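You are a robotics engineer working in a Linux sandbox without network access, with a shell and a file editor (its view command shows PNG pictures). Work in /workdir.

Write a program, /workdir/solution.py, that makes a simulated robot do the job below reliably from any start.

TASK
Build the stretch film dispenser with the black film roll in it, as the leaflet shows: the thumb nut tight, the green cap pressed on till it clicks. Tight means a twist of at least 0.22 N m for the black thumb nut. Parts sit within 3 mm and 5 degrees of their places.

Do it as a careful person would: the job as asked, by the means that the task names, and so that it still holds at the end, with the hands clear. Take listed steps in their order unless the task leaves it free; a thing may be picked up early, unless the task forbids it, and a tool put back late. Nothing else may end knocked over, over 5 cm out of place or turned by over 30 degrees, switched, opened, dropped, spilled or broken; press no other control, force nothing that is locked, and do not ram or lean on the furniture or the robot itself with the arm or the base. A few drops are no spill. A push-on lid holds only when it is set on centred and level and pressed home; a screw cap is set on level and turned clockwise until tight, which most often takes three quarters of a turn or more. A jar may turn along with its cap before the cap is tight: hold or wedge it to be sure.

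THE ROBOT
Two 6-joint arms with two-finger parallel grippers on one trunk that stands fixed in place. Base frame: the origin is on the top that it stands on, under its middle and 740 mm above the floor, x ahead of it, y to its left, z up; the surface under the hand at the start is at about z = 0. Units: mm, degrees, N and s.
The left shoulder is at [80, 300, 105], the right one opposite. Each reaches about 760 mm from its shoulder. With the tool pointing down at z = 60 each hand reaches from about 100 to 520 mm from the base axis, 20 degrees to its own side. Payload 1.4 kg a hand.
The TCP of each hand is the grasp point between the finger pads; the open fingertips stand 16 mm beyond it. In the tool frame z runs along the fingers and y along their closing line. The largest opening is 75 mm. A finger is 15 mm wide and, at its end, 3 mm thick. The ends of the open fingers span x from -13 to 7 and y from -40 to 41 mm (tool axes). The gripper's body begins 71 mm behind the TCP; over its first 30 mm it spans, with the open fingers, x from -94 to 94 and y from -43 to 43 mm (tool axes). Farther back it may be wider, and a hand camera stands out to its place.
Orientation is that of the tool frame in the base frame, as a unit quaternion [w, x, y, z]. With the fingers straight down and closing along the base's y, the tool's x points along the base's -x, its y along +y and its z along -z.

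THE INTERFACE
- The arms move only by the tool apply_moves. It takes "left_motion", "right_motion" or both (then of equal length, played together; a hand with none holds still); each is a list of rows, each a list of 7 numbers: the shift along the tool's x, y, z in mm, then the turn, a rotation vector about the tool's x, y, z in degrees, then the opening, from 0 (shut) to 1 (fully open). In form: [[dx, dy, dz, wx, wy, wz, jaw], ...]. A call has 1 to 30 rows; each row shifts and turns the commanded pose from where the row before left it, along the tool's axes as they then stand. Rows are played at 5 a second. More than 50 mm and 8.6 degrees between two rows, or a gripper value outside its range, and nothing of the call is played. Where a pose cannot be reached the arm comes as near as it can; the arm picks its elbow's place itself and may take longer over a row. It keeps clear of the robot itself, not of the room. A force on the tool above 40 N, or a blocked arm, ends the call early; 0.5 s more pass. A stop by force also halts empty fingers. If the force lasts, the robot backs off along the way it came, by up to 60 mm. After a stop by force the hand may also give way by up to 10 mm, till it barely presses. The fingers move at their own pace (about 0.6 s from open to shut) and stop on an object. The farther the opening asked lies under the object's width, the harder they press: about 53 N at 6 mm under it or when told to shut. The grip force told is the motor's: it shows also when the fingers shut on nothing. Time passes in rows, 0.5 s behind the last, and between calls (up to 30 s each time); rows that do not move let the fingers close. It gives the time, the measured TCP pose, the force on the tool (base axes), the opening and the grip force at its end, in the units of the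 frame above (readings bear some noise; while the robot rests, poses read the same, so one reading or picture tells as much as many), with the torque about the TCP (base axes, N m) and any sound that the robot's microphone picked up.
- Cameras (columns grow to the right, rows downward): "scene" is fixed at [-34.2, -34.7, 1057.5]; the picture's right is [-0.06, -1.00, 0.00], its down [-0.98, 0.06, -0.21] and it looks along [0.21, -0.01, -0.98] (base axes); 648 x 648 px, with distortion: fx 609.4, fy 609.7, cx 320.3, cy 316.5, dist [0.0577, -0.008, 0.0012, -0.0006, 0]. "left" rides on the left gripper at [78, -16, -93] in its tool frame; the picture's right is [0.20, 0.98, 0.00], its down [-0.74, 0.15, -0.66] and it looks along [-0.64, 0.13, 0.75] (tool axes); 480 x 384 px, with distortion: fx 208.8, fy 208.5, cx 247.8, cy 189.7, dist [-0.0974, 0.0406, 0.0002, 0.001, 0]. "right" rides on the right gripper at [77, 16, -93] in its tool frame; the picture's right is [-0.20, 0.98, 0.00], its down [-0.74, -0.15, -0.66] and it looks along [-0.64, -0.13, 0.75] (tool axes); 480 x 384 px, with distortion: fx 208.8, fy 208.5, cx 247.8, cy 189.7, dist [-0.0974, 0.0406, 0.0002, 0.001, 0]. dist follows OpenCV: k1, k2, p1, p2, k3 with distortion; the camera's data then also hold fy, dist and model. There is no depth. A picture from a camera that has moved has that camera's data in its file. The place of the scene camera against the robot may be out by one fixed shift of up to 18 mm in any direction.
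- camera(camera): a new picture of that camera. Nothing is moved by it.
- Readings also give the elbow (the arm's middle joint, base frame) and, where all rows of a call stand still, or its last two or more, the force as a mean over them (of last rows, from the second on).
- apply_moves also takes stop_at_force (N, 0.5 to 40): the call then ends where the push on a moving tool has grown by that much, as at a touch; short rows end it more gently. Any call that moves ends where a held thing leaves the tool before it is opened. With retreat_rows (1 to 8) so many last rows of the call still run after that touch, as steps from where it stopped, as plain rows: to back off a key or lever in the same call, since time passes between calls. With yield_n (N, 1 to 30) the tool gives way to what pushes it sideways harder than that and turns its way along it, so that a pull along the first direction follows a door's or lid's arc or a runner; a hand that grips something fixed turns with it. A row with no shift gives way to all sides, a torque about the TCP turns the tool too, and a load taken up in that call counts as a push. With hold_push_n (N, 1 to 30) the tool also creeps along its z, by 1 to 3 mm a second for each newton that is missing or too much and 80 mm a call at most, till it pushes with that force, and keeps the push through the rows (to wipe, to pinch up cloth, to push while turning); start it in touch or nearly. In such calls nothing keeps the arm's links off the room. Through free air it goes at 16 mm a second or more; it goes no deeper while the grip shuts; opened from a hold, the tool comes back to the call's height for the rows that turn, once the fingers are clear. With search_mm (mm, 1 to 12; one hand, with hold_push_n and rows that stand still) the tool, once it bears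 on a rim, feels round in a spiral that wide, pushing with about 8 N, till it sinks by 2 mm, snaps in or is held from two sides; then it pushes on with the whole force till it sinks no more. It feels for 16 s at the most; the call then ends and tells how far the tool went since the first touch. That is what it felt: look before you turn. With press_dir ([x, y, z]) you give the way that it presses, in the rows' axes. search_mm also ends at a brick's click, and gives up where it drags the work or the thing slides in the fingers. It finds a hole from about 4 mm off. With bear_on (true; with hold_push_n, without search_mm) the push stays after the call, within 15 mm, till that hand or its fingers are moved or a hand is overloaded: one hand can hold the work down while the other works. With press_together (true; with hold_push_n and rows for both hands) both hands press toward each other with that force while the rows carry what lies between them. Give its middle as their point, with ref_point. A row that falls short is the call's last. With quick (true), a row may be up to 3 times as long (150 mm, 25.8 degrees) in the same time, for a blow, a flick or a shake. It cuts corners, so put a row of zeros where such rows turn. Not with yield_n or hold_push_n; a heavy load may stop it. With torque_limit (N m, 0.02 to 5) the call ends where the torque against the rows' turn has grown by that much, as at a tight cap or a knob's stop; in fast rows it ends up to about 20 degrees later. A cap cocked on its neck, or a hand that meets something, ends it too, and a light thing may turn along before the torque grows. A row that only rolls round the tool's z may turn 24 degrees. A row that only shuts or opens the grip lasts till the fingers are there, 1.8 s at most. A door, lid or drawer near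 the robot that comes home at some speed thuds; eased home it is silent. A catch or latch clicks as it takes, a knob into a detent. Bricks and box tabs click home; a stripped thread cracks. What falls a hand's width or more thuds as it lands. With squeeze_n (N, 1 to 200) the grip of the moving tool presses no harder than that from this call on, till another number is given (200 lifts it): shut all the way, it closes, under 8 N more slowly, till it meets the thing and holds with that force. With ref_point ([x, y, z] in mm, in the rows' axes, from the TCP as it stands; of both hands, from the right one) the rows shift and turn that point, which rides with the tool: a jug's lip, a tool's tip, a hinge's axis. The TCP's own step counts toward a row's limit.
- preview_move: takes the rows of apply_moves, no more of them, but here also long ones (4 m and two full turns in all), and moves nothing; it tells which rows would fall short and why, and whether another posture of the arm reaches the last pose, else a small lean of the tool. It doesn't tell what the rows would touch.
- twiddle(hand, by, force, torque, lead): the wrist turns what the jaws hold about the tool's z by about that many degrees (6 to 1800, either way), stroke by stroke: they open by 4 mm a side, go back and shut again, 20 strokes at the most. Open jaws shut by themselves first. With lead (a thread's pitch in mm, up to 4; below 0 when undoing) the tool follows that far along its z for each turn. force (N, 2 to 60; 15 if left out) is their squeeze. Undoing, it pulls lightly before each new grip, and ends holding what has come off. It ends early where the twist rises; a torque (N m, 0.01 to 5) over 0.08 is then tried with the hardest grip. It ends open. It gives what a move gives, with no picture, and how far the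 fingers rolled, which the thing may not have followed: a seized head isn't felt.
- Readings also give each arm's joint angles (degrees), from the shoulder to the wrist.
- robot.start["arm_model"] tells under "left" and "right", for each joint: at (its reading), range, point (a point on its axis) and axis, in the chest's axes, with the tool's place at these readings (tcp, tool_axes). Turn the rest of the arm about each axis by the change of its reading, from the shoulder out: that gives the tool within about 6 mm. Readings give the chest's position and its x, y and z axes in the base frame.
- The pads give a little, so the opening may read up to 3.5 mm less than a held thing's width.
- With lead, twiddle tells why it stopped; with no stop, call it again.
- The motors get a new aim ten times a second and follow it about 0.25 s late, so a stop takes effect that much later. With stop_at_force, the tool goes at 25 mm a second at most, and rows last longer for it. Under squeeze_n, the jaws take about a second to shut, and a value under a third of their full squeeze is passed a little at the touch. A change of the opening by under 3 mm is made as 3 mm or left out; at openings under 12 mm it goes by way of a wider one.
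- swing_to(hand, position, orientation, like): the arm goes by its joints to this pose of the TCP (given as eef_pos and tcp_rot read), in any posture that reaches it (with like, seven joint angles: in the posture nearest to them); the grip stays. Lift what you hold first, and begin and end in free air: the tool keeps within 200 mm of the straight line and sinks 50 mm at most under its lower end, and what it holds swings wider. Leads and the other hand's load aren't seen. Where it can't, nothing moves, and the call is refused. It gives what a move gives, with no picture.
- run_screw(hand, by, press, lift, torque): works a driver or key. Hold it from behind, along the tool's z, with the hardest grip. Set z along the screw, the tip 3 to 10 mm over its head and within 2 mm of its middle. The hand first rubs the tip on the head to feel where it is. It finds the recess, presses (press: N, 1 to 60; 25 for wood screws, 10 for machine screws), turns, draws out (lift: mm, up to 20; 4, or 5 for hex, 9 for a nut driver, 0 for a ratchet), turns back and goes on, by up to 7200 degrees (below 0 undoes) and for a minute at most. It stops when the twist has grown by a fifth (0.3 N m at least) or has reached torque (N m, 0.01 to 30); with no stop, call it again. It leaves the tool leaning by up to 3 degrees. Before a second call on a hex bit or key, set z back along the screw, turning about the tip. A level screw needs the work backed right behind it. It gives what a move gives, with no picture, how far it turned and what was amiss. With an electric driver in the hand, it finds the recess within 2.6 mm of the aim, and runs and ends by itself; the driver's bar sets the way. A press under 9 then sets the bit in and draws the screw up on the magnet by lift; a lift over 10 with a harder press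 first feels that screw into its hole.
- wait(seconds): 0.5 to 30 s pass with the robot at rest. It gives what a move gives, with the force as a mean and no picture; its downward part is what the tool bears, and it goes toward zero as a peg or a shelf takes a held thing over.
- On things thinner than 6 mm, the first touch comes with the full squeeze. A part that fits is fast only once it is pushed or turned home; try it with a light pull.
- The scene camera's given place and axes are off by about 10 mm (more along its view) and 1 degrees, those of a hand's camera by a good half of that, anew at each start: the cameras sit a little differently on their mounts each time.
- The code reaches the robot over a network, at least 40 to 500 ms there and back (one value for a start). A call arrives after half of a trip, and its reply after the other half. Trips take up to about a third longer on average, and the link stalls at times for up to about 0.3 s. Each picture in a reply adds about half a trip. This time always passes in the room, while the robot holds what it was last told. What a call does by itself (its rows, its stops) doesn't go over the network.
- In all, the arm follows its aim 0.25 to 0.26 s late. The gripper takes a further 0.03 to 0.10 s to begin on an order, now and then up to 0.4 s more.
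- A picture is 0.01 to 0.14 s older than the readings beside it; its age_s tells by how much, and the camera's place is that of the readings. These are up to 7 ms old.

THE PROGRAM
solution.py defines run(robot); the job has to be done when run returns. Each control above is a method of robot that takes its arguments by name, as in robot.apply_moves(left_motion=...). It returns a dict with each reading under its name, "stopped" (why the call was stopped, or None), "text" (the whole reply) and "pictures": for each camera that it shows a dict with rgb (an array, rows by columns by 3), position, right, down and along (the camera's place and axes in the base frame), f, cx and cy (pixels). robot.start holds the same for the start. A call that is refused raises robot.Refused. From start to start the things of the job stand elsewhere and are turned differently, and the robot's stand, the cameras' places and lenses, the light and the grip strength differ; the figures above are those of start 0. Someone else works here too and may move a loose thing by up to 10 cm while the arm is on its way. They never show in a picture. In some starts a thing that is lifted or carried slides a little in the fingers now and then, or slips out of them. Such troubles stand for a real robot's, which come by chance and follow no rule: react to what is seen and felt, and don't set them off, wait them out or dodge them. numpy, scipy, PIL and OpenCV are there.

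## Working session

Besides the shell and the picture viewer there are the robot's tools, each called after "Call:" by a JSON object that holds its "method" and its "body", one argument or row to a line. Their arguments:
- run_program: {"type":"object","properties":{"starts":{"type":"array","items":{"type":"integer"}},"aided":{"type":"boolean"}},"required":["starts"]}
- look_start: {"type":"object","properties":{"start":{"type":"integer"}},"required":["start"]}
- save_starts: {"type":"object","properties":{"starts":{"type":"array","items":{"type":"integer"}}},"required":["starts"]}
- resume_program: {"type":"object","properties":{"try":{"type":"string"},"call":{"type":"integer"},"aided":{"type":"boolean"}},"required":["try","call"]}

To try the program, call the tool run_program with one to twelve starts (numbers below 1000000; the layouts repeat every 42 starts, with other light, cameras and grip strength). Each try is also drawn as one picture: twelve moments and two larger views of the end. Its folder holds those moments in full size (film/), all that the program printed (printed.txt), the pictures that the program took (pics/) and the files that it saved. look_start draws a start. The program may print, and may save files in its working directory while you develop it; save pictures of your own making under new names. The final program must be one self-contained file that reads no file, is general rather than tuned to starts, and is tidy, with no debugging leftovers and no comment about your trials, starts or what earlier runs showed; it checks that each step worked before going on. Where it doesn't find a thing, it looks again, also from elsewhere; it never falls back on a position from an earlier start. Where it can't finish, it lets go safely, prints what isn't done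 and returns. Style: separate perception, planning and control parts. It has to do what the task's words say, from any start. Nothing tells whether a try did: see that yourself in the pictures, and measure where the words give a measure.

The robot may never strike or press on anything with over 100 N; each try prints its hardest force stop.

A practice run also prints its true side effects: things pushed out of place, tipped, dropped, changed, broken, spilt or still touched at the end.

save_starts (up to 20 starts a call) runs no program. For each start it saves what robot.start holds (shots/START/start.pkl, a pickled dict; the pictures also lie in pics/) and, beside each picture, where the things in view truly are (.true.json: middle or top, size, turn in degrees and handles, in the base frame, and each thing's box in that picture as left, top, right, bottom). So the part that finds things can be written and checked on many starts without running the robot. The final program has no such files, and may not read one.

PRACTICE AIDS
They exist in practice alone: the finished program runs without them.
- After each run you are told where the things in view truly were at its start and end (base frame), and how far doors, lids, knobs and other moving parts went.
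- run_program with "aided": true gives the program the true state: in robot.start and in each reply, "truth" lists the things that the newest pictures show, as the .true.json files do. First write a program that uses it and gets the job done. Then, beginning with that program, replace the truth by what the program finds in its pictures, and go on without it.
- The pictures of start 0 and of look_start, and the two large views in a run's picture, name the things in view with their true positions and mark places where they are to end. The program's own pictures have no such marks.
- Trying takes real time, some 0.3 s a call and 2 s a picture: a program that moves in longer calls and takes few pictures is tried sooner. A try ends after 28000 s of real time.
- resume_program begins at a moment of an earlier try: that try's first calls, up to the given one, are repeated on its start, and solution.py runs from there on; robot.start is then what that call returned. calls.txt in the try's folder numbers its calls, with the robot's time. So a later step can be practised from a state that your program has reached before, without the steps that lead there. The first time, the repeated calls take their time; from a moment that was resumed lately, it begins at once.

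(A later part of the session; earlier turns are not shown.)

```bash
cd /workdir; python3 -c "
import json
seen=set()
for s in range(40):
  for c in ['scene','left','right']:
    for t in json.load(open(f'shots/{s}/pics/000_{c}.true.json'))['things']:
      if t['name'] in ('dispenser base','spares carton','table lamp base','blue plug'): 
        if t['name'] not in seen or t['name']=='dispenser base': print(s,c,t)
        seen.add(t['name'])
" | head -30; ls runs runs/*
python3 -c "
from PIL import Image
im=Image.open('shots/2/pics/000_scene.png')
im.crop((120,130,520,460)).resize((1600,1320),Image.LANCZOS).save('v/a.png')
im.crop((0,20,300,360)).resize((1200,1360),Image.LANCZOS).save('v/b.png')
"
```

```text
2 scene {'name': 'dispenser base', 'centre': [305.0, -85.0, 98.0], 'size': [190.0, 110.0, 196.0], 'yaw': -90.0, 'tilt': 0, 'foot_top_z': [0.0, 196.0], 'box': [212, 239, 384, 438]}
2 left {'name': 'dispenser base', 'centre': [305.0, -85.0, 98.0], 'size': [190.0, 110.0, 196.0], 'yaw': -90.0, 'tilt': 0, 'foot_top_z': [0.0, 196.0]}
2 right {'name': 'dispenser base', 'centre': [305.0, -85.0, 98.0], 'size': [190.0, 110.0, 196.0], 'yaw': -90.0, 'tilt': 0, 'foot_top_z': [0.0, 196.0], 'box': [287, -25, 517, 70]}
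3 scene {'name': 'dispenser base', 'centre': [305.0, 65.0, 98.0], 'size': [190.0, 110.0, 196.0], 'yaw': -90.0, 'tilt': 0, 'foot_top_z': [0.0, 196.0], 'box': [243, 277, 325, 373]}
3 left {'name': 'dispenser base', 'centre': [305.0, 65.0, 98.0], 'size': [190.0, 110.0, 196.0], 'yaw': -90.0, 'tilt': 0, 'foot_top_z': [0.0, 196.0], 'box': [-19, -24, 104, 62]}
3 right {'name': 'dispenser base', 'centre': [305.0, 65.0, 98.0], 'size': [190.0, 110.0, 196.0], 'yaw': -90.0, 'tilt': 0, 'foot_top_z': [0.0, 196.0]}
5 scene {'name': 'table lamp base', 'centre': [310.0, 570.0, 41.0], 'size': [270.0, 125.0, 82.0], 'yaw': -90.0, 'tilt': 0, 'foot_top_z': [0.0, 82.0], 'box': [129, 149, 230, 230]}
10 scene {'name': 'dispenser base', 'centre': [305.0, 115.0, 98.0], 'size': [190.0, 110.0, 196.0], 'yaw': -90.0, 'tilt': 0, 'foot_top_z': [0.0, 196.0], 'box': [266, 271, 394, 429]}
10 scene {'name': 'blue plug', 'centre': [367.0, -495.0, 7.0], 'size': [15.0, 13.0, 53.0], 'yaw': -90.0, 'tilt': 90, 'foot_top_z': [0.0, 13.0]}
10 left {'name': 'dispenser base', 'centre': [305.0, 115.0, 98.0], 'size': [190.0, 110.0, 196.0], 'yaw': -90.0, 'tilt': 0, 'foot_top_z': [0.0, 196.0], 'box': [-19, -24, 160, 60]}
10 right {'name': 'dispenser base', 'centre': [305.0, 115.0, 98.0], 'size': [190.0, 110.0, 196.0], 'yaw': -90.0, 'tilt': 0, 'foot_top_z': [0.0, 196.0]}
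17 scene {'name': 'dispenser base', 'centre': [305.0, 65.0, 98.0], 'size': [190.0, 110.0, 196.0], 'yaw': -90.0, 'tilt': 0, 'foot_top_z': [0.0, 196.0], 'box': [225, 293, 376, 429]}
17 left {'name': 'dispenser base', 'centre': [305.0, 65.0, 98.0], 'size': [190.0, 110.0, 196.0], 'yaw': -90.0, 'tilt': 0, 'foot_top_z': [0.0, 196.0], 'box': [-19, -24, 94, 29]}
17 right {'name': 'dispenser base', 'centre': [305.0, 65.0, 98.0], 'size': [190.0, 110.0, 196.0], 'yaw': -90.0, 'tilt': 0, 'foot_top_z': [0.0, 196.0]}
18 scene {'name': 'dispenser base', 'centre': [305.0, 115.0, 98.0], 'size': [190.0, 110.0, 196.0], 'yaw': -90.0, 'tilt': 0, 'foot_top_z': [0.0, 196.0], 'box': [244, 274, 364, 424]}
18 left {'name': 'dispenser base', 'centre': [305.0, 115.0, 98.0], 'size': [190.0, 110.0, 196.0], 'yaw': -90.0, 'tilt': 0, 'foot_top_z': [0.0, 196.0], 'box': [-19, -24, 157, 60]}
18 right {'name': 'dispenser base', 'centre': [305.0, 115.0, 98.0], 'size': [190.0, 110.0, 196.0], 'yaw': -90.0, 'tilt': 0, 'foot_top_z': [0.0, 196.0]}
19 scene {'name': 'dispenser base', 'centre': [305.0, 115.0, 98.0], 'size': [190.0, 110.0, 196.0], 'yaw': -90.0, 'tilt': 0, 'foot_top_z': [0.0, 196.0], 'box': [241, 208, 374, 406]}
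19 left {'name': 'dispenser base', 'centre': [305.0, 115.0, 98.0], 'size': [190.0, 110.0, 196.0], 'yaw': -90.0, 'tilt': 0, 'foot_top_z': [0.0, 196.0], 'box': [-19, -24, 168, 59]}
19 right {'name': 'dispenser base', 'centre': [305.0, 115.0, 98.0], 'size': [190.0, 110.0, 196.0], 'yaw': -90.0, 'tilt': 0, 'foot_top_z': [0.0, 196.0]}
20 scene {'name': 'dispenser base', 'centre': [305.0, 115.0, 98.0], 'size': [190.0, 110.0, 196.0], 'yaw': -90.0, 'tilt': 0, 'foot_top_z': [0.0, 196.0], 'box': [205, 281, 324, 353]}
20 left {'name': 'dispenser base', 'centre': [305.0, 115.0, 98.0], 'size': [190.0, 110.0, 196.0], 'yaw': -90.0, 'tilt': 0, 'foot_top_z': [0.0, 196.0], 'box': [-19, -24, 157, 73]}
20 right {'name': 'dispenser base', 'centre': [305.0, 115.0, 98.0], 'size': [190.0, 110.0, 196.0], 'yaw': -90.0, 'tilt': 0, 'foot_top_z': [0.0, 196.0]}
21 scene {'name': 'dispenser base', 'centre': [305.0, 115.0, 98.0], 'size': [190.0, 110.0, 196.0], 'yaw': -90.0, 'tilt': 0, 'foot_top_z': [0.0, 196.0], 'box': [240, 234, 397, 436]}
21 left {'name': 'dispenser base', 'centre': [305.0, 115.0, 98.0], 'size': [190.0, 110.0, 196.0], 'yaw': -90.0, 'tilt': 0, 'foot_top_z': [0.0, 196.0], 'box': [-19, -24, 148, 53]}
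21 right {'name': 'dispenser base', 'centre': [305.0, 115.0, 98.0], 'size': [190.0, 110.0, 196.0], 'yaw': -90.0, 'tilt': 0, 'foot_top_z': [0.0, 196.0]}
25 scene {'name': 'spares carton', 'centre': [620.0, -425.0, 55.0], 'size': [140.0, 180.0, 110.0], 'yaw': 93.0, 'tilt': 0, 'foot_top_z': [0.0, 110.0]}
29 scene {'name': 'dispenser base', 'centre': [305.0, 15.0, 98.0], 'size': [190.0, 110.0, 196.0], 'yaw': -90.0, 'tilt': 0, 'foot_top_z': [0.0, 196.0], 'box': [237, 271, 365, 387]}
29 left {'name': 'dispenser base', 'centre': [305.0, 15.0, 98.0], 'size': [190.0, 110.0, 196.0], 'yaw': -90.0, 'tilt': 0, 'foot_top_z': [0.0, 196.0], 'box': [-19, -24, 37, 7]}
29 right {'name': 'dispenser base', 'centre': [305.0, 15.0, 98.0], 'size': [190.0, 110.0, 196.0], 'yaw': -90.0, 'tilt': 0, 'foot_top_z': [0.0, 196.0], 'box': [438, -5, 513, 134]}
runs:
003_start2

runs/003_start2:
pics
```

View /workdir/runs/003_start2/pics/000_scene.png

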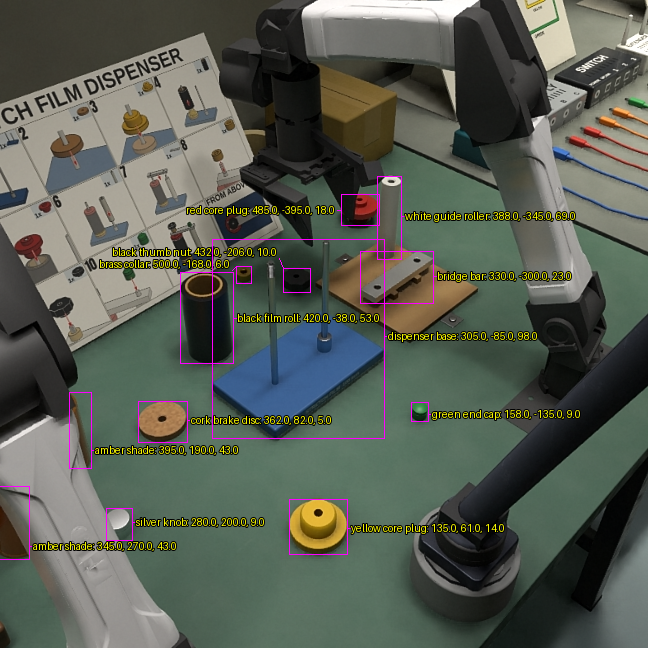

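View /workdir/v/a.png

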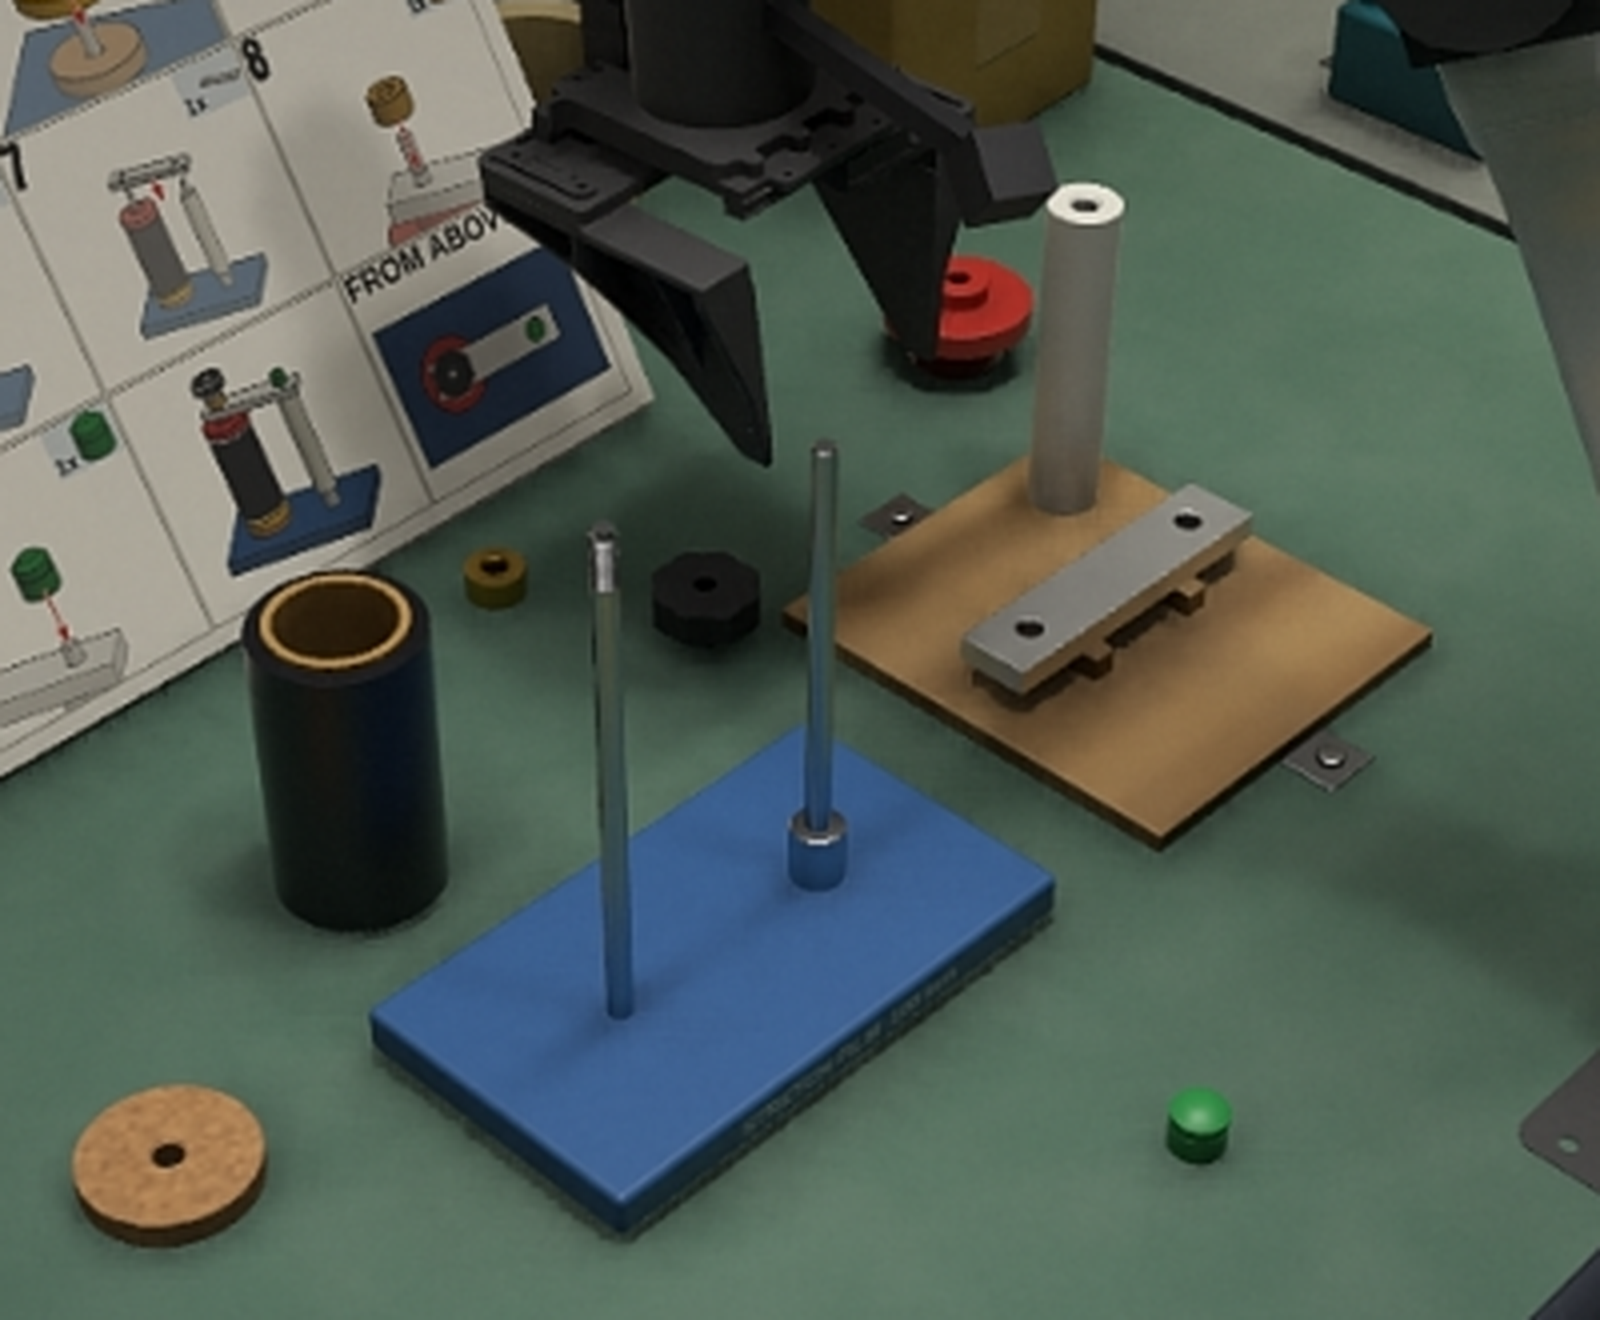

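View /workdir/v/b.png

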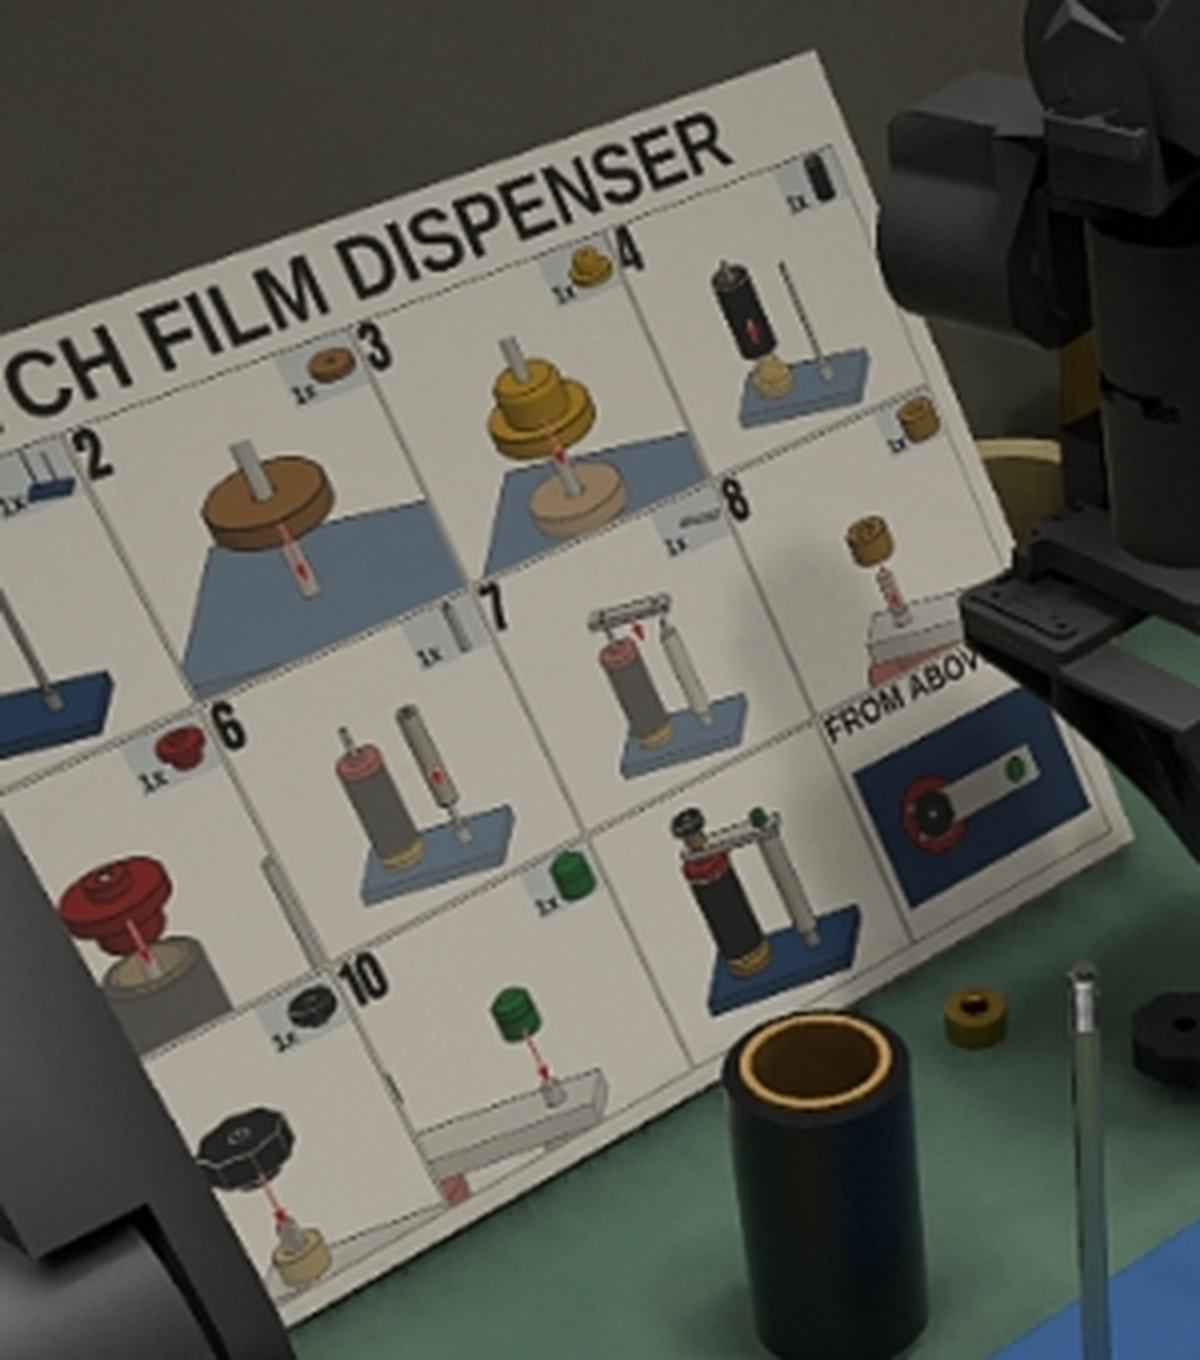

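```bash
cd /workdir; python3 -c "
from PIL import Image, ImageDraw
W=Image.new('RGB',(400*5,400*4))
for k,i in enumerate(range(10,30)):
    im=Image.open(f'shots/{i}/pics/000_scene.png').crop((60,60,600,600)).resize((400,400),Image.LANCZOS)
    ImageDraw.Draw(im).text((3,3),str(i),fill='yellow')
    W.paste(im,((k%5)*400,(k//5)*400))
W.save('v/c.png')
"
cat > solution.py <<'E'
import time, os, sys
import numpy as np
def run(robot):
    print(os.getcwd(), [m for m in dir(robot) if not m.startswith('_')])
    def show(tag, r, t0):
        print('==', tag, 'real %.2f' % (time.time()-t0), 'pics', list(r.get('pictures', {}) or {}), 'keys', list(r))
        print(r['text'])
    t0=time.time(); r=robot.apply_moves(left_motion=[[0,0,-20,0,0,0,1]]); show('up',r,t0)
    t0=time.time(); r=robot.apply_moves(left_motion=[[0,0,0,0,0,0,1]]); show('still',r,t0)
    t0=time.time(); r=robot.apply_moves(left_motion=[[0,0,0,0,0,0,1]]*3); show('still',r,t0)
    t0=time.time(); r=robot.camera(camera='left'); show('cam',r,t0)
    t0=time.time(); r=robot.preview_move(left_motion=[[0,0,-100,0,0,0,1]]); show('preview',r,t0)
    t0=time.time(); r=robot.wait(seconds=1); show('wait',r,t0)
    t0=time.time(); r=robot.apply_moves(left_motion=[[0,0,-15,0,-6,0,1]]*5); show('tilt',r,t0)
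    for i in range(6):
        t0=time.time(); r=robot.apply_moves(left_motion=[[0,1,0,0,0,0,1]]); print(r['t'], r['left_eef_pos'], r['left_joint angles'], time.time()-t0)
    for i in range(6):
        t0=time.time(); r=robot.apply_moves(left_motion=[[0,-1,0,0,0,0,1]]); print(r['t'], r['left_eef_pos'], r['left_joint angles'], time.time()-t0)
    print(r.get('truth'))
E
```

```text
(no output)
```

View /workdir/v/c.png

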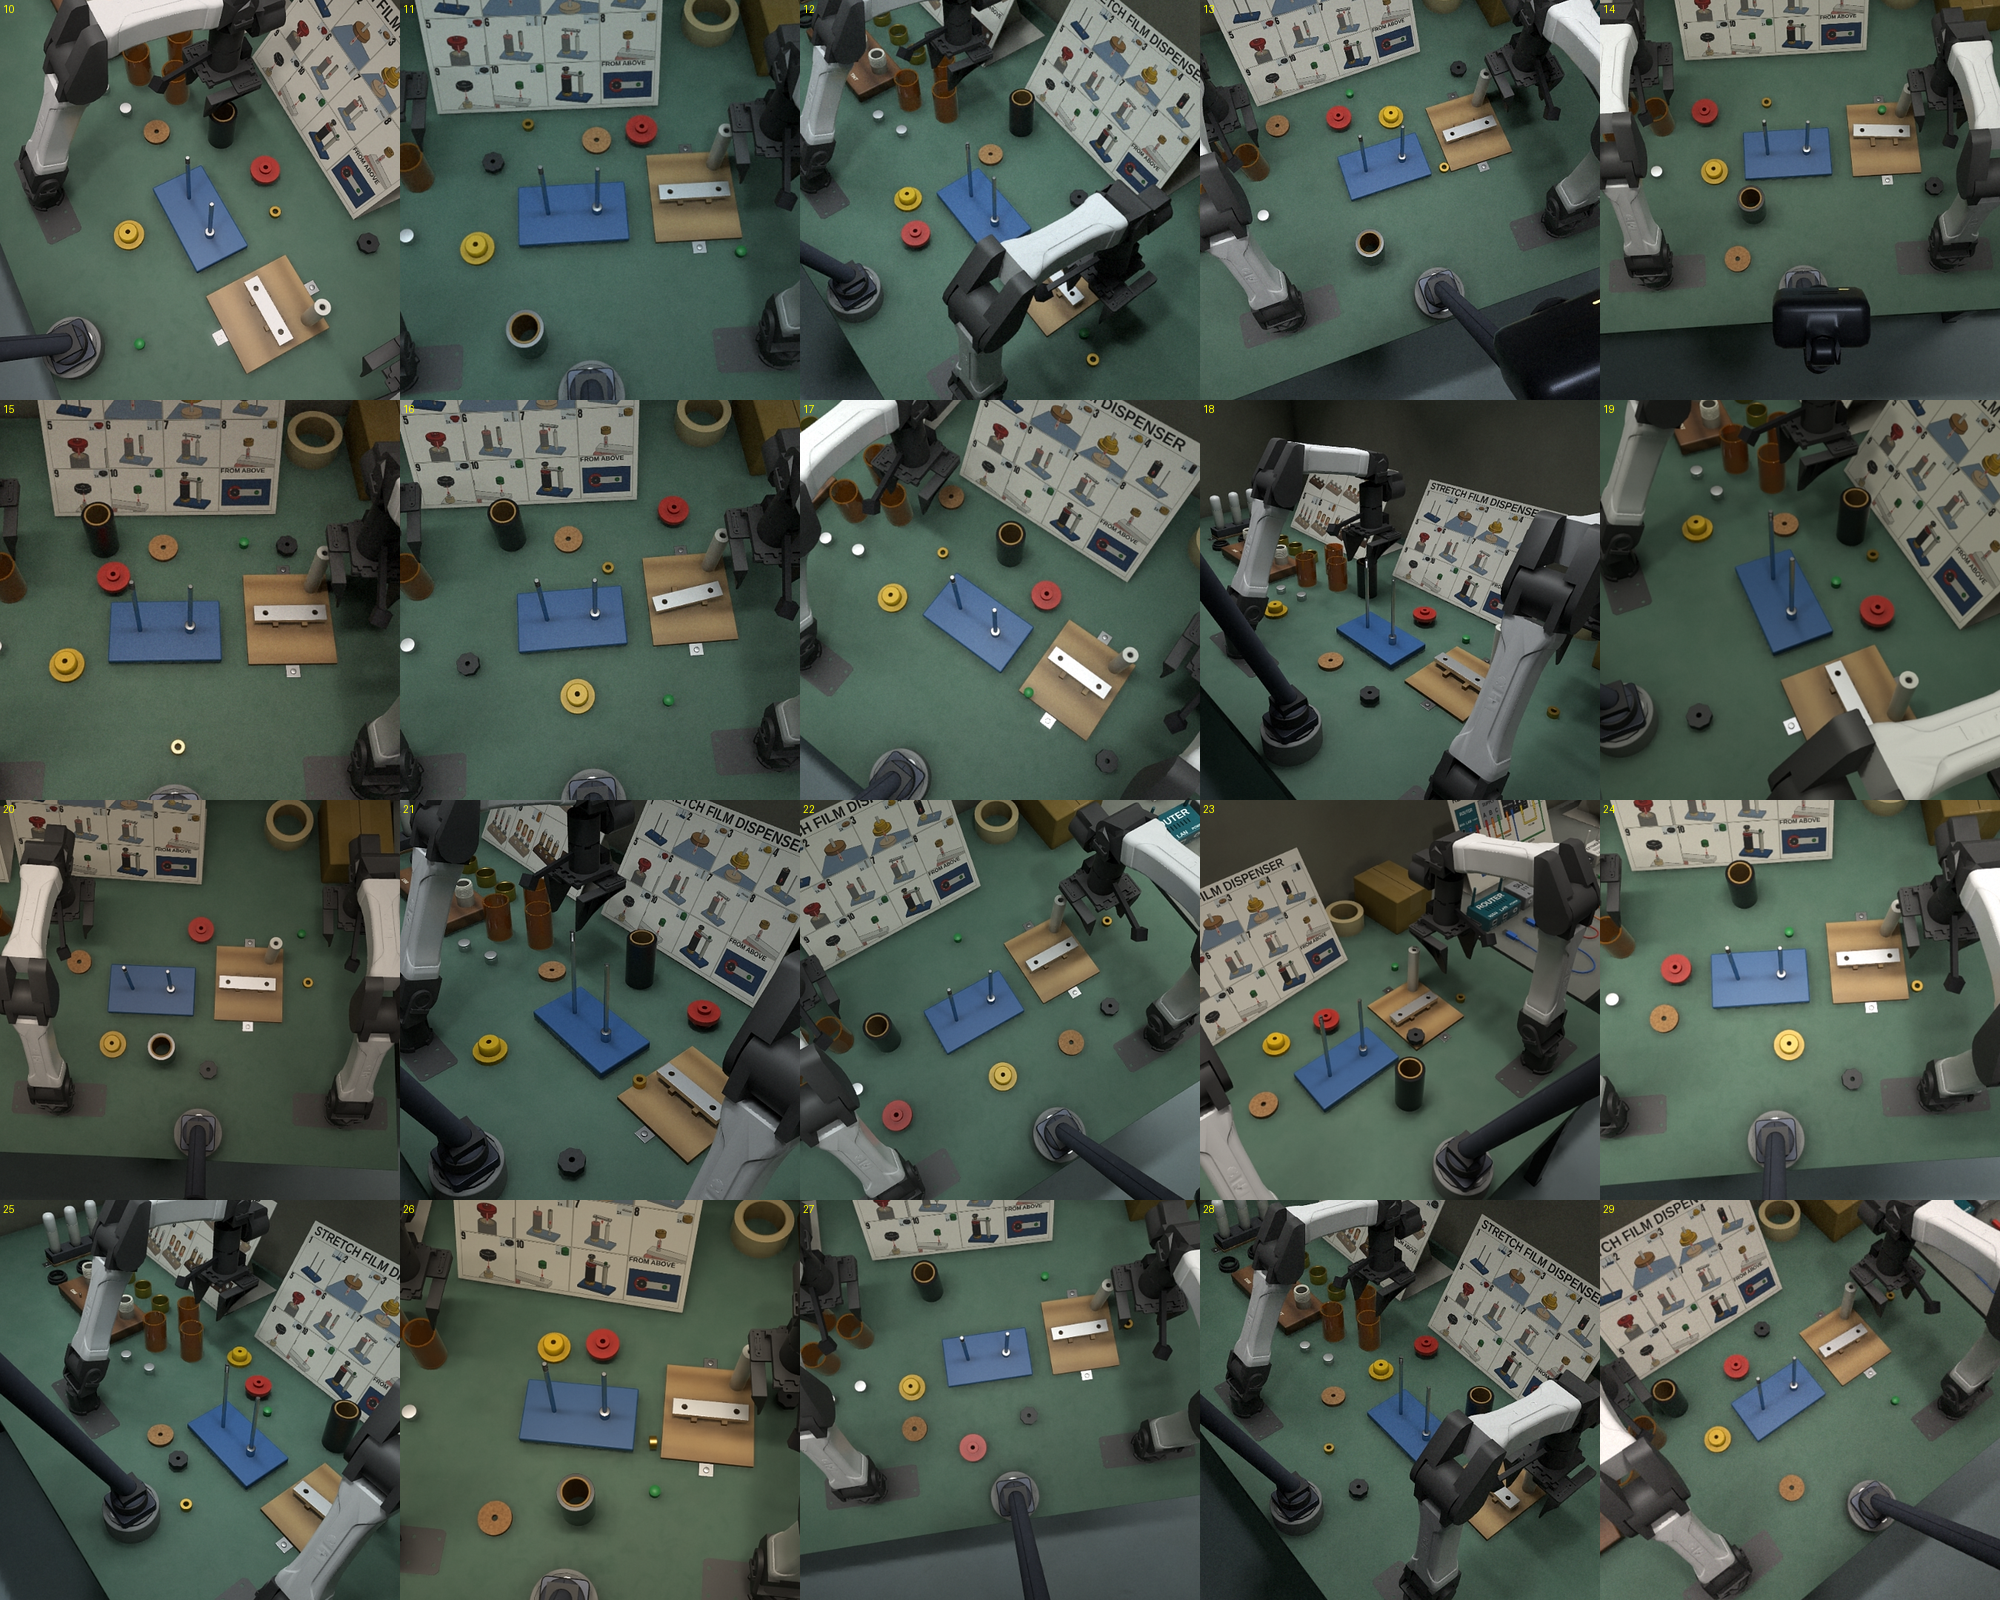

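Call:
{"method": "run_program", "body": {
  "starts": [0],
  "aided": true
}}

```text
start 0: the program ran to its end; ended at 17 s after 19 calls; force stops 0; side effects: none; picture: runs/004_start0/film.png
truly, at the start (base frame, mm): cork brake disc middle [169.0, -22.0, 5.0], turned 90.0 degrees; yellow core plug middle [457.0, 14.0, 14.0], turned 161.0 degrees; black film roll middle [224.0, 171.0, 53.0], turned 63.0 degrees; red core plug middle [495.0, -272.0, 18.0], turned -116.0 degrees; white guide roller middle [388.0, -245.0, 69.0], turned -90.0 degrees; bridge bar middle [334.0, -193.0, 23.0], turned -91.0 degrees; brass collar middle [68.0, -56.0, 6.0], turned 101.0 degrees; black thumb nut middle [195.0, 4.0, 11.0], turned -48.0 degrees; green end cap middle [389.0, 57.0, 9.0], turned 179.0 degrees; amber shade middle [395.0, 290.0, 43.0], turned 90.0 degrees; amber shade middle [445.0, 370.0, 43.0], turned 90.0 degrees; amber shade middle [345.0, 370.0, 43.0], turned 90.0 degrees; silver knob middle [280.0, 300.0, 9.0], turned 90.0 degrees; silver knob middle [260.0, 370.0, 9.0], turned 90.0 degrees; brass sleeve middle [435.0, 485.0, 15.0], turned 90.0 degrees; brass sleeve middle [435.0, 570.0, 15.0], turned 90.0 degrees
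truly, at the end (base frame, mm): cork brake disc middle [169.0, -22.0, 5.0], turned 90.0 degrees; yellow core plug middle [457.0, 14.0, 14.0], turned 161.0 degrees; black film roll middle [224.0, 171.0, 53.0], turned 63.0 degrees; red core plug middle [495.0, -272.0, 18.0], turned -116.0 degrees; white guide roller middle [388.0, -245.0, 69.0], turned -90.0 degrees; bridge bar middle [334.0, -193.0, 23.0], turned -91.0 degrees; brass collar middle [68.0, -56.0, 6.0], turned 101.0 degrees; black thumb nut middle [195.0, 4.0, 11.0], turned -48.0 degrees; green end cap middle [389.0, 57.0, 9.0], turned 179.0 degrees; amber shade middle [395.0, 290.0, 43.0], turned 90.0 degrees; amber shade middle [345.0, 370.0, 43.0], turned 90.0 degrees; amber shade middle [445.0, 370.0, 43.0], turned 90.0 degrees; silver knob middle [280.0, 300.0, 9.0], turned 90.0 degrees; silver knob middle [260.0, 370.0, 9.0], turned 90.0 degrees; brass sleeve middle [435.0, 485.0, 15.0], turned 90.0 degrees; blue plug middle [367.0, -595.0, 7.0], turned -90.0 degrees
 0.0] 0.1631636619567871
15.4 [382.9, 300.4, 216.9] [-0.2, -3.0, 0.0, 88.3, 65.9, 89.9, 0.1] 0.16098380088806152
16.2 [382.6, 298.9, 217.0] [0.1, -3.0, 0.0, 88.3, 65.9, 89.9, 0.3] 0.3895549774169922
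17.1 [382.9, 298.2, 217.0] [0.2, -3.0, 0.0, 88.2, 65.9, 89.9, 0.4] 0.15546941757202148
[{'name': 'cork brake disc', 'centre': [169.0, -22.0, 5.0], 'size': [54.0, 54.0, 10.0], 'yaw': 90.0, 'tilt': 0, 'foot_top_z': [0.0, 10.0]}, {'name': 'yellow core plug', 'centre': [457.0, 14.0, 14.0], 'size': [58.0, 58.0, 28.0], 'yaw': 161.0, 'tilt': 0, 'foot_top_z': [0.0, 28.0]}, {'name': 'black film roll', 'centre': [224.0, 171.0, 53.0], 'size': [56.0, 56.0, 105.0], 'yaw': 63.0, 'tilt': 0, 'foot_top_z': [0.0, 105.0]}, {'name': 'red core plug', 'centre': [495.0, -272.0, 18.0], 'size': [58.0, 58.0, 36.0], 'yaw': -116.0, 'tilt': 0, 'foot_top_z': [0.0, 36.0]}, {'name': 'white guide roller', 'centre': [388.0, -245.0, 69.0], 'size': [26.0, 26.0, 123.0], 'yaw': -90.0, 'tilt': 0, 'foot_top_z': [8.0, 131.0]}, {'name': 'bridge bar', 'centre': [334.0, -193.0, 23.0], 'size': [124.0, 28.0, 10.0], 'yaw': -91.0, 'tilt': 0, 'foot_top_z': [18.0, 28.0]}, {'name': 'brass collar', 'centre': [68.0, -56.0, 6.0], 'size': [22.0, 22.0, 12.0], 'yaw': 101.0, 'tilt': 0, 'foot_top_z': [0.0, 12.0]}, {'name': 'black thumb nut', 'centre': [195.0, 4.0, 11.0], 'size': [40.0, 40.0, 20.0], 'yaw': -48.0, 'tilt': 8, 'foot_top_z': [-2.0, 24.0]}, {'name': 'green end cap', 'centre': [389.0, 57.0, 9.0], 'size': [18.0, 18.0, 17.0], 'yaw': 179.0, 'tilt': 0, 'foot_top_z': [0.0, 17.0]}, {'name': 'amber shade', 'centre': [395.0, 290.0, 43.0], 'size': [55.0, 55.0, 85.0], 'yaw': 90.0, 'tilt': 0, 'foot_top_z': [0.0, 85.0]}, {'name': 'amber shade', 'centre': [345.0, 370.0, 43.0], 'size': [55.0, 55.0, 85.0], 'yaw': 90.0, 'tilt': 0, 'foot_top_z': [0.0, 85.0]}, {'name': 'amber shade', 'centre': [445.0, 370.0, 43.0], 'size': [55.0, 55.0, 85.0], 'yaw': 90.0, 'tilt': 0, 'foot_top_z': [0.0, 85.0]}, {'name': 'silver knob', 'centre': [280.0, 300.0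, 9.0], 'size': [26.0, 26.0, 18.0], 'yaw': 90.0, 'tilt': 0, 'foot_top_z': [0.0, 18.0]}, {'name': 'silver knob', 'centre': [260.0, 370.0, 9.0], 'size': [26.0, 26.0, 18.0], 'yaw': 90.0, 'tilt': 0, 'foot_top_z': [0.0, 18.0]}, {'name': 'brass sleeve', 'centre': [435.0, 485.0, 15.0], 'size': [47.0, 47.0, 30.0], 'yaw': 90.0, 'tilt': 0, 'foot_top_z': [0.0, 30.0]}, {'name': 'blue plug', 'centre': [367.0, -595.0, 7.0], 'size': [15.0, 13.0, 53.0], 'yaw': -90.0, 'tilt': 90, 'foot_top_z': [0.0, 13.0]}]
```

```bash
cd /workdir; ls -R runs/004_start0 | head -40; cut -c1-400 runs/004_start0/printed.txt | grep -v right_ | head -120; cat runs/004_start0/calls.txt | cut -c1-200
```

```text
runs/004_start0:
calls.txt
film
film.png
pics
printed.txt
solution.py

runs/004_start0/film:
00_0s.png
01_0s.png
02_5s.png
03_5s.png
04_5s.png
05_10s.png
06_10s.png
07_15s.png
08_15s.png
09_15s.png
10_17s.png
11_17s.png

runs/004_start0/pics:
000_left.json
000_left.png
000_right.json
000_right.png
000_scene.json
000_scene.png
004_left.json
004_left.png
/workdir/runs/004_start0 ['Refused', 'start']
t: 0.8
left_eef_pos: [396.0, 296.9, 144.3]
left_tcp_rot: [-0.004, 0.0, 1.0, -0.001]
left_force: [-5.8, 0.7, -4.0]
left_wrist_torque: [0.01, -0.08, 0.0]
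left_finger_gap: 75.0
left_finger_force: 0.1
left_joint angles: [0.4, 25.4, 0.0, 69.0, 86.1, 89.9, 0.4]
left_elbow: [192.9, 299.0, 343.0]
left joints allow a turn about the tool's z of: [120.0, -120.0]
chest position: [0.2, 0.1, 104.9]
chest axes: [[1.0, 0.0, 0.0], [0.0, 1.0, 0.0], [0.0, 0.0, 1.0]]
t: 1.7
left_eef_pos: [396.1, 296.7, 144.5]
left_tcp_rot: [-0.004, 0.0, 1.0, -0.001]
left_force: [-2.8, -0.1, -1.2]
left_mean force: [-1.23, -0.26, -0.24]
left_wrist_torque: [-0.02, -0.05, 0.03]
left_finger_gap: 75.0
left_finger_force: 0.0
left_joint angles: [0.4, 25.5, 0.0, 68.8, 86.2, 89.9, 0.4]
left_elbow: [194.1, 299.0, 343.1]
left joints allow a turn about the tool's z of: [120.0, -120.0]
chest position: [0.2, 0.1, 104.9]
chest axes: [[1.0, 0.0, 0.0], [0.0, 1.0, 0.0], [0.0, 0.0, 1.0]]
t: 3.0
left_eef_pos: [396.2, 296.7, 144.6]
left_tcp_rot: [-0.004, 0.0, 1.0, -0.001]
left_force: [-2.3, 0.4, -1.4]
left_mean force: [-1.84, 0.14, -0.98]
left_wrist_torque: [-0.03, 0.0, 0.01]
left_finger_gap: 75.0
left_finger_force: 0.1
left_joint angles: [0.4, 25.5, 0.0, 68.8, 86.2, 89.9, 0.4]
left_elbow: [194.1, 299.0, 343.1]
left joints allow a turn about the tool's z of: [120.0, -120.0]
chest position: [0.2, 0.1, 104.9]
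chest axes: [[1.0, 0.0, 0.0], [0.0, 1.0, 0.0], [0.0, 0.0, 1.0]]
== cam real 0.36 pics ['left'] keys ['stopped', 'text', 'taken', 'truth', 'pictures']
taken
== preview real 0.09 pics [] keys ['stopped', 'text', 'left hand would fall short', 'truth', 'pictures']
left hand would fall short: row 1 (row 1: joint 4 at its end (1 is at the shoulder); short by 95.0 mm and 0.0 degrees; no clear posture reaches the last pose from here; it does with the tool turned by [21.0, -21.0, 0.0] degrees about the base axes)
t: 5.0
left_eef_pos: [396.2, 296.7, 144.6]
left_tcp_rot: [-0.004, 0.0, 1.0, -0.001]
left_force: [-2.5, 0.3, -0.8]
left_mean force: [-1.87, 0.06, -0.75]
left_wrist_torque: [-0.02, -0.02, -0.01]
left_finger_gap: 75.0
left_finger_force: 0.0
left_joint angles: [0.4, 25.5, 0.0, 68.8, 86.2, 89.9, 0.4]
left_elbow: [194.1, 299.0, 343.1]
chest position: [0.2, 0.1, 104.9]
chest axes: [[1.0, 0.0, 0.0], [0.0, 1.0, 0.0], [0.0, 0.0, 1.0]]
t: 6.7
left_eef_pos: [382.6, 297.3, 217.2]
left_tcp_rot: [0.249, -0.001, 0.969, -0.002]
left_force: [3.6, 0.8, 3.6]
left_wrist_torque: [-0.05, 0.08, -0.05]
left_finger_gap: 75.0
left_finger_force: 0.0
left_joint angles: [0.4, -3.0, 0.0, 88.2, 66.0, 90.0, 0.5]
left_elbow: [66.1, 300.1, 369.2]
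left joints allow a turn about the tool's z of: [120.0, -120.0]
chest position: [0.2, 0.1, 104.9]
chest axes: [[1.0, 0.0, 0.0], [0.0, 1.0, 0.0], [0.0, 0.0, 1.0]]
7.5 [382.6, 297.7, 217.2] [0.3, -3.0, 0.0, 88.2, 66.0, 89.9, 0.5] 0.17057442665100098
8.4 [382.7, 298.4, 217.1] [0.2, -3.0, 0.0, 88.2, 66.0, 89.9, 0.5] 0.16716217994689941
9.3 [382.6, 299.4, 217.1] [0.0, -3.0, 0.0, 88.2, 66.0, 89.9, 0.4] 0.16923785209655762
10.2 [382.7, 300.6, 217.2] [-0.2, -3.0, 0.0, 88.2, 66.0, 89.9, 0.2] 0.16545796394348145
11.0 [382.8, 302.0, 216.9] [-0.4, -3.0, 0.0, 88.3, 65.9, 89.8, 0.1] 0.3657703399658203
11.9 [382.8, 303.0, 216.9] [-0.6, -3.0, 0.0, 88.3, 65.9, 89.8, -0.1] 0.16303634643554688
12.7 [382.6, 302.4, 217.1] [-0.5, -3.0, 0.0, 88.3, 65.9, 89.8, -0.1] 0.16219687461853027
13.7 [382.6, 302.0, 217.1] [-0.4, -3.0, 0.0, 88.3, 65.9, 89.8, 0.0] 0.17297744750976562
14.5 [383.0, 301.7, 217.0] [-0.4, -3.0, 0.0, 88.3, 65.9, 89.8, 0.0] 0.1631636619567871
15.4 [382.9, 300.4, 216.9] [-0.2, -3.0, 0.0, 88.3, 65.9, 89.9, 0.1] 0.16098380088806152
16.2 [382.6, 298.9, 217.0] [0.1, -3.0, 0.0, 88.3, 65.9, 89.9, 0.3] 0.3895549774169922
17.1 [382.9, 298.2, 217.0] [0.2, -3.0, 0.0, 88.2, 65.9, 89.9, 0.4] 0.15546941757202148
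[{'name': 'cork brake disc', 'centre': [169.0, -22.0, 5.0], 'size': [54.0, 54.0, 10.0], 'yaw': 90.0, 'tilt': 0, 'foot_top_z': [0.0, 10.0]}, {'name': 'yellow core plug', 'centre': [457.0, 14.0, 14.0], 'size': [58.0, 58.0, 28.0], 'yaw': 161.0, 'tilt': 0, 'foot_top_z': [0.0, 28.0]}, {'name': 'black film roll', 'centre': [224.0, 171.0, 53.0], 'size': [56.0, 56.0, 105.0], 'yaw': 63.0, 'tilt': 0, 'foot_
1 0.8 s apply_moves
2 1.7 s apply_moves
3 3.0 s apply_moves
4 3.1 s camera
5 3.4 s preview_move
6 5.0 s wait
7 6.7 s apply_moves
8 7.5 s apply_moves
9 8.4 s apply_moves
10 9.3 s apply_moves
11 10.2 s apply_moves
12 11.0 s apply_moves
13 11.9 s apply_moves
14 12.7 s apply_moves
15 13.7 s apply_moves
16 14.5 s apply_moves
17 15.4 s apply_moves
18 16.2 s apply_moves
19 17.1 s apply_moves
```

```bash
cd /workdir; cat > lib.py <<'E'
import numpy as np, pickle, os
from scipy.spatial.transform import Rotation as Rot
def rx(a): return Rot.from_euler('x',a,degrees=True).as_matrix()
def ry(a): return Rot.from_euler('y',a,degrees=True).as_matrix()
def rz(a): return Rot.from_euler('z',a,degrees=True).as_matrix()
DOWN=np.diag([-1.,1,-1])
def lean(az,tilt,roll=0): return rz(az)@ry(-tilt)@DOWN@rz(roll)
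def rv(R): return Rot.from_matrix(R).as_rotvec(degrees=True)
def vr(v): return Rot.from_rotvec(v,degrees=True).as_matrix()
def quat(q): return Rot.from_quat([q[1],q[2],q[3],q[0]]).as_matrix()
class Kin:
    IDX=[0,1,3,4,5,6]
    def __init__(s,start,side):
        m=start['arm_model'][side]; c=np.array(start['chest position']); s.side=side
        s.at=np.array(m['at'])[s.IDX]; s.pt=np.array(m['point'])[s.IDX]+c
        s.ax=np.array(m['axis'])[s.IDX]; s.ax/=np.linalg.norm(s.ax,axis=1)[:,None]
        s.rng=np.array(m['range'])[s.IDX]; s.tcp=np.array(m['tcp'])+c
        s.R=Rot.from_matrix(np.array(m['tool_axes']).T).as_matrix()
    def fk(s,q,full=False):
        R=np.eye(3); t=np.zeros(3); P=[];A=[]
        for i in range(6):
            P.append(R@s.pt[i]+t); A.append(R@s.ax[i])
            Ri=vr(s.ax[i]*(q[i]-s.at[i])); t=t+R@(s.pt[i]-Ri@s.pt[i]); R=R@Ri
        p=R@s.tcp+t; Rt=R@s.R
        return (p,Rt,np.array(P),np.array(A)) if full else (p,Rt)
    def ik(s,p,R,q0=None):
        q=np.array(s.at if q0 is None else q0,float)
        for it in range(60):
            pp,RR,P,A=s.fk(q,True)
            e=np.r_[p-pp,3*rv(R@RR.T)]
            if np.abs(e).max()<1e-3: break
            J=np.vstack([np.cross(A,pp-P).T*np.pi/180,3*A.T])
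            d=np.linalg.solve(J.T@J+1e-2*np.eye(6),J.T@e); d*=min(1,15/np.abs(d).max()); q+=d
        return q,np.abs(e).max(),np.minimum(q-s.rng[:,0],s.rng[:,1]-q).min()
class Arm:
    def __init__(s,robot,side):
        s.robot=robot; s.side=side; s.kin=Kin(robot.start,side); s.jaw=1.; s.take(robot.start); s.n=0
    def take(s,r):
        s.r=r; s.p=np.array(r[s.side+'_eef_pos']); s.R=quat(r[s.side+'_tcp_rot']); s.q=np.array(r[s.side+'_joint angles'])[Kin.IDX]
        s.f=np.array(r[s.side+'_force']); s.gap=r[s.side+'_finger_gap']; s.tq=np.array(r[s.side+'_wrist_torque'])
    def rows(s,p,R,mm=25,deg=7,p0=None,R0=None):
        p0=s.p if p0 is None else p0; R0=s.R if R0 is None else R0
        w=rv(R0.T@R); n=max(1,int(np.ceil(max(np.linalg.norm(p-p0)/mm,np.linalg.norm(w)/deg))))
        return [[*((R0@vr(w*i/n)).T@(p-p0)/n),*(w/n),s.jaw] for i in range(n)]
    def play(s,rows,**k):
        for i in range(0,len(rows),30):
            r=s.robot.apply_moves(**{s.side+'_motion':[[float(x) for x in row] for row in rows[i:i+30]]},**k); s.take(r)
            if r['stopped']: print('STOPPED',r['stopped']); break
        return r
    def go(s,p,R=None,fine=0,mm=25,**k):
        p=np.array(p,float); R=s.R if R is None else R
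        r=s.play(s.rows(p,R,mm),**k)
        for i in range(fine): r=s.play(s.rows(p,R))
        return r
    def grip(s,jaw,**k):
        s.jaw=jaw; return s.play([[0,0,0,0,0,0,jaw]],**k)
    def shot(s,tag,cam=None):
        cam=cam or s.side
        r=s.robot.camera(camera=cam); pic=r['pictures'][cam]
        os.makedirs('d',exist_ok=True)
        pickle.dump(dict(pic=pic,p=s.p,R=s.R,q=s.q,gap=s.gap,f=s.f,side=s.side,cam=cam,truth=r.get('truth')),open(f'd/{s.side[0]}{s.n:03d}_{tag}.pkl','wb')); s.n+=1
        return r
E
cat > t1.py <<'E'
from lib import *
st=pickle.load(open('shots/0/start.pkl','rb'))
k=Kin(st,'left')
for y in [157,107,57,7,-43,-127]:
  az=np.degrees(np.arctan2(y-300,245))
  out=[]
  for z in [20,100,170,205,230,300,330]:
    ok=[t for t in range(0,70) if (lambda r:r[1]<.1 and r[2]>2)(k.ik(np.array([305,y,z]),lean(az,t)))]
    out.append((z,(ok[0],ok[-1]) if ok else None))
  print(y,round(az),out)
E
python3 t1.py
```

```text
157 -30 [(20, (0, 63)), (100, (0, 69)), (170, (2, 69)), (205, (10, 69)), (230, (15, 69)), (300, (31, 69)), (330, (37, 69))]
107 -38 [(20, (0, 68)), (100, (0, 69)), (170, (3, 69)), (205, (11, 69)), (230, (16, 69)), (300, (31, 69)), (330, (37, 69))]
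57 -45 [(20, (0, 69)), (100, (0, 69)), (170, (6, 69)), (205, (13, 69)), (230, (18, 69)), (300, (31, 69)), (330, (37, 69))]
7 -50 [(20, (0, 69)), (100, (0, 69)), (170, (9, 69)), (205, (15, 69)), (230, (20, 69)), (300, (33, 69)), (330, (39, 69))]
-43 -54 [(20, (0, 69)), (100, (3, 69)), (170, (13, 69)), (205, (19, 69)), (230, (24, 69)), (300, (36, 69)), (330, (42, 69))]
-127 -60 [(20, (7, 69)), (100, (15, 69)), (170, (24, 69)), (205, (29, 69)), (230, (33, 69)), (300, (46, 69)), (330, (51, 69))]
```

```bash
cd /workdir; cat > solution.py <<'E'
import sys; sys.path.insert(0,'/workdir')
from lib import *
def run(robot):
    L=Arm(robot,'left'); R=Arm(robot,'right')
    for A in (L,R): A.go(A.p+[-10,0,90],lean(0,22)); A.shot('up')
    for A,sg in ((L,1),(R,-1)):
        j1=np.array([60,300*sg]); tgt=np.array([305,57 if sg>0 else -27]); d=tgt-j1; az=np.degrees(np.arctan2(d[1],d[0])); u=d/np.linalg.norm(d)
        home=A.p.copy()
        A.go([*(tgt-100*u),240],lean(az,22))
        for back,z,tilt,roll,daz in [(100,240,22,0,0),(100,200,12,0,0),(100,160,5,0,0),(60,170,15,0,0),(100,170,30,0,0),(100,230,30,0,25),(100,230,30,0,-25),(50,240,25,0,0),(0,240,25,0,0),(0,222,20,0,0),(0,222,35,0,0),(0,300,38,0,0),(0,235,30,0,35),(0,235,30,0,-35),(100,240,22,0,0)]:
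            Rr=lean(az+daz,tilt,roll); p=np.array([*(tgt-back*u),z])
            q,e,m=A.kin.ik(p,Rr,A.q)
            if m<0: print('unreach',back,z,tilt,daz,m); continue
            A.go(p,Rr); e1=A.p-p; a1=rv(A.R@Rr.T); A.go(p,Rr)
            print(A.side,back,z,tilt,daz,'err',e1.round(1),a1.round(1),'->',(A.p-p).round(1),rv(A.R@Rr.T).round(1),A.f,'fk',(A.kin.fk(A.q)[0]-A.p).round(1))
            A.shot(f'b{back}_{z}_{tilt}_{daz}'); A.shot('sc','scene')
            if back==0: A.shot('oth','right' if sg>0 else 'left')
        for j in (.75,.5,.25,0):
            A.grip(j); A.shot(f'jaw{j}'); print(A.gap)
        A.grip(1)
        if sg>0: A.go([*(tgt-160*u),240],lean(az,22))
E
```

```text
(no output)
```

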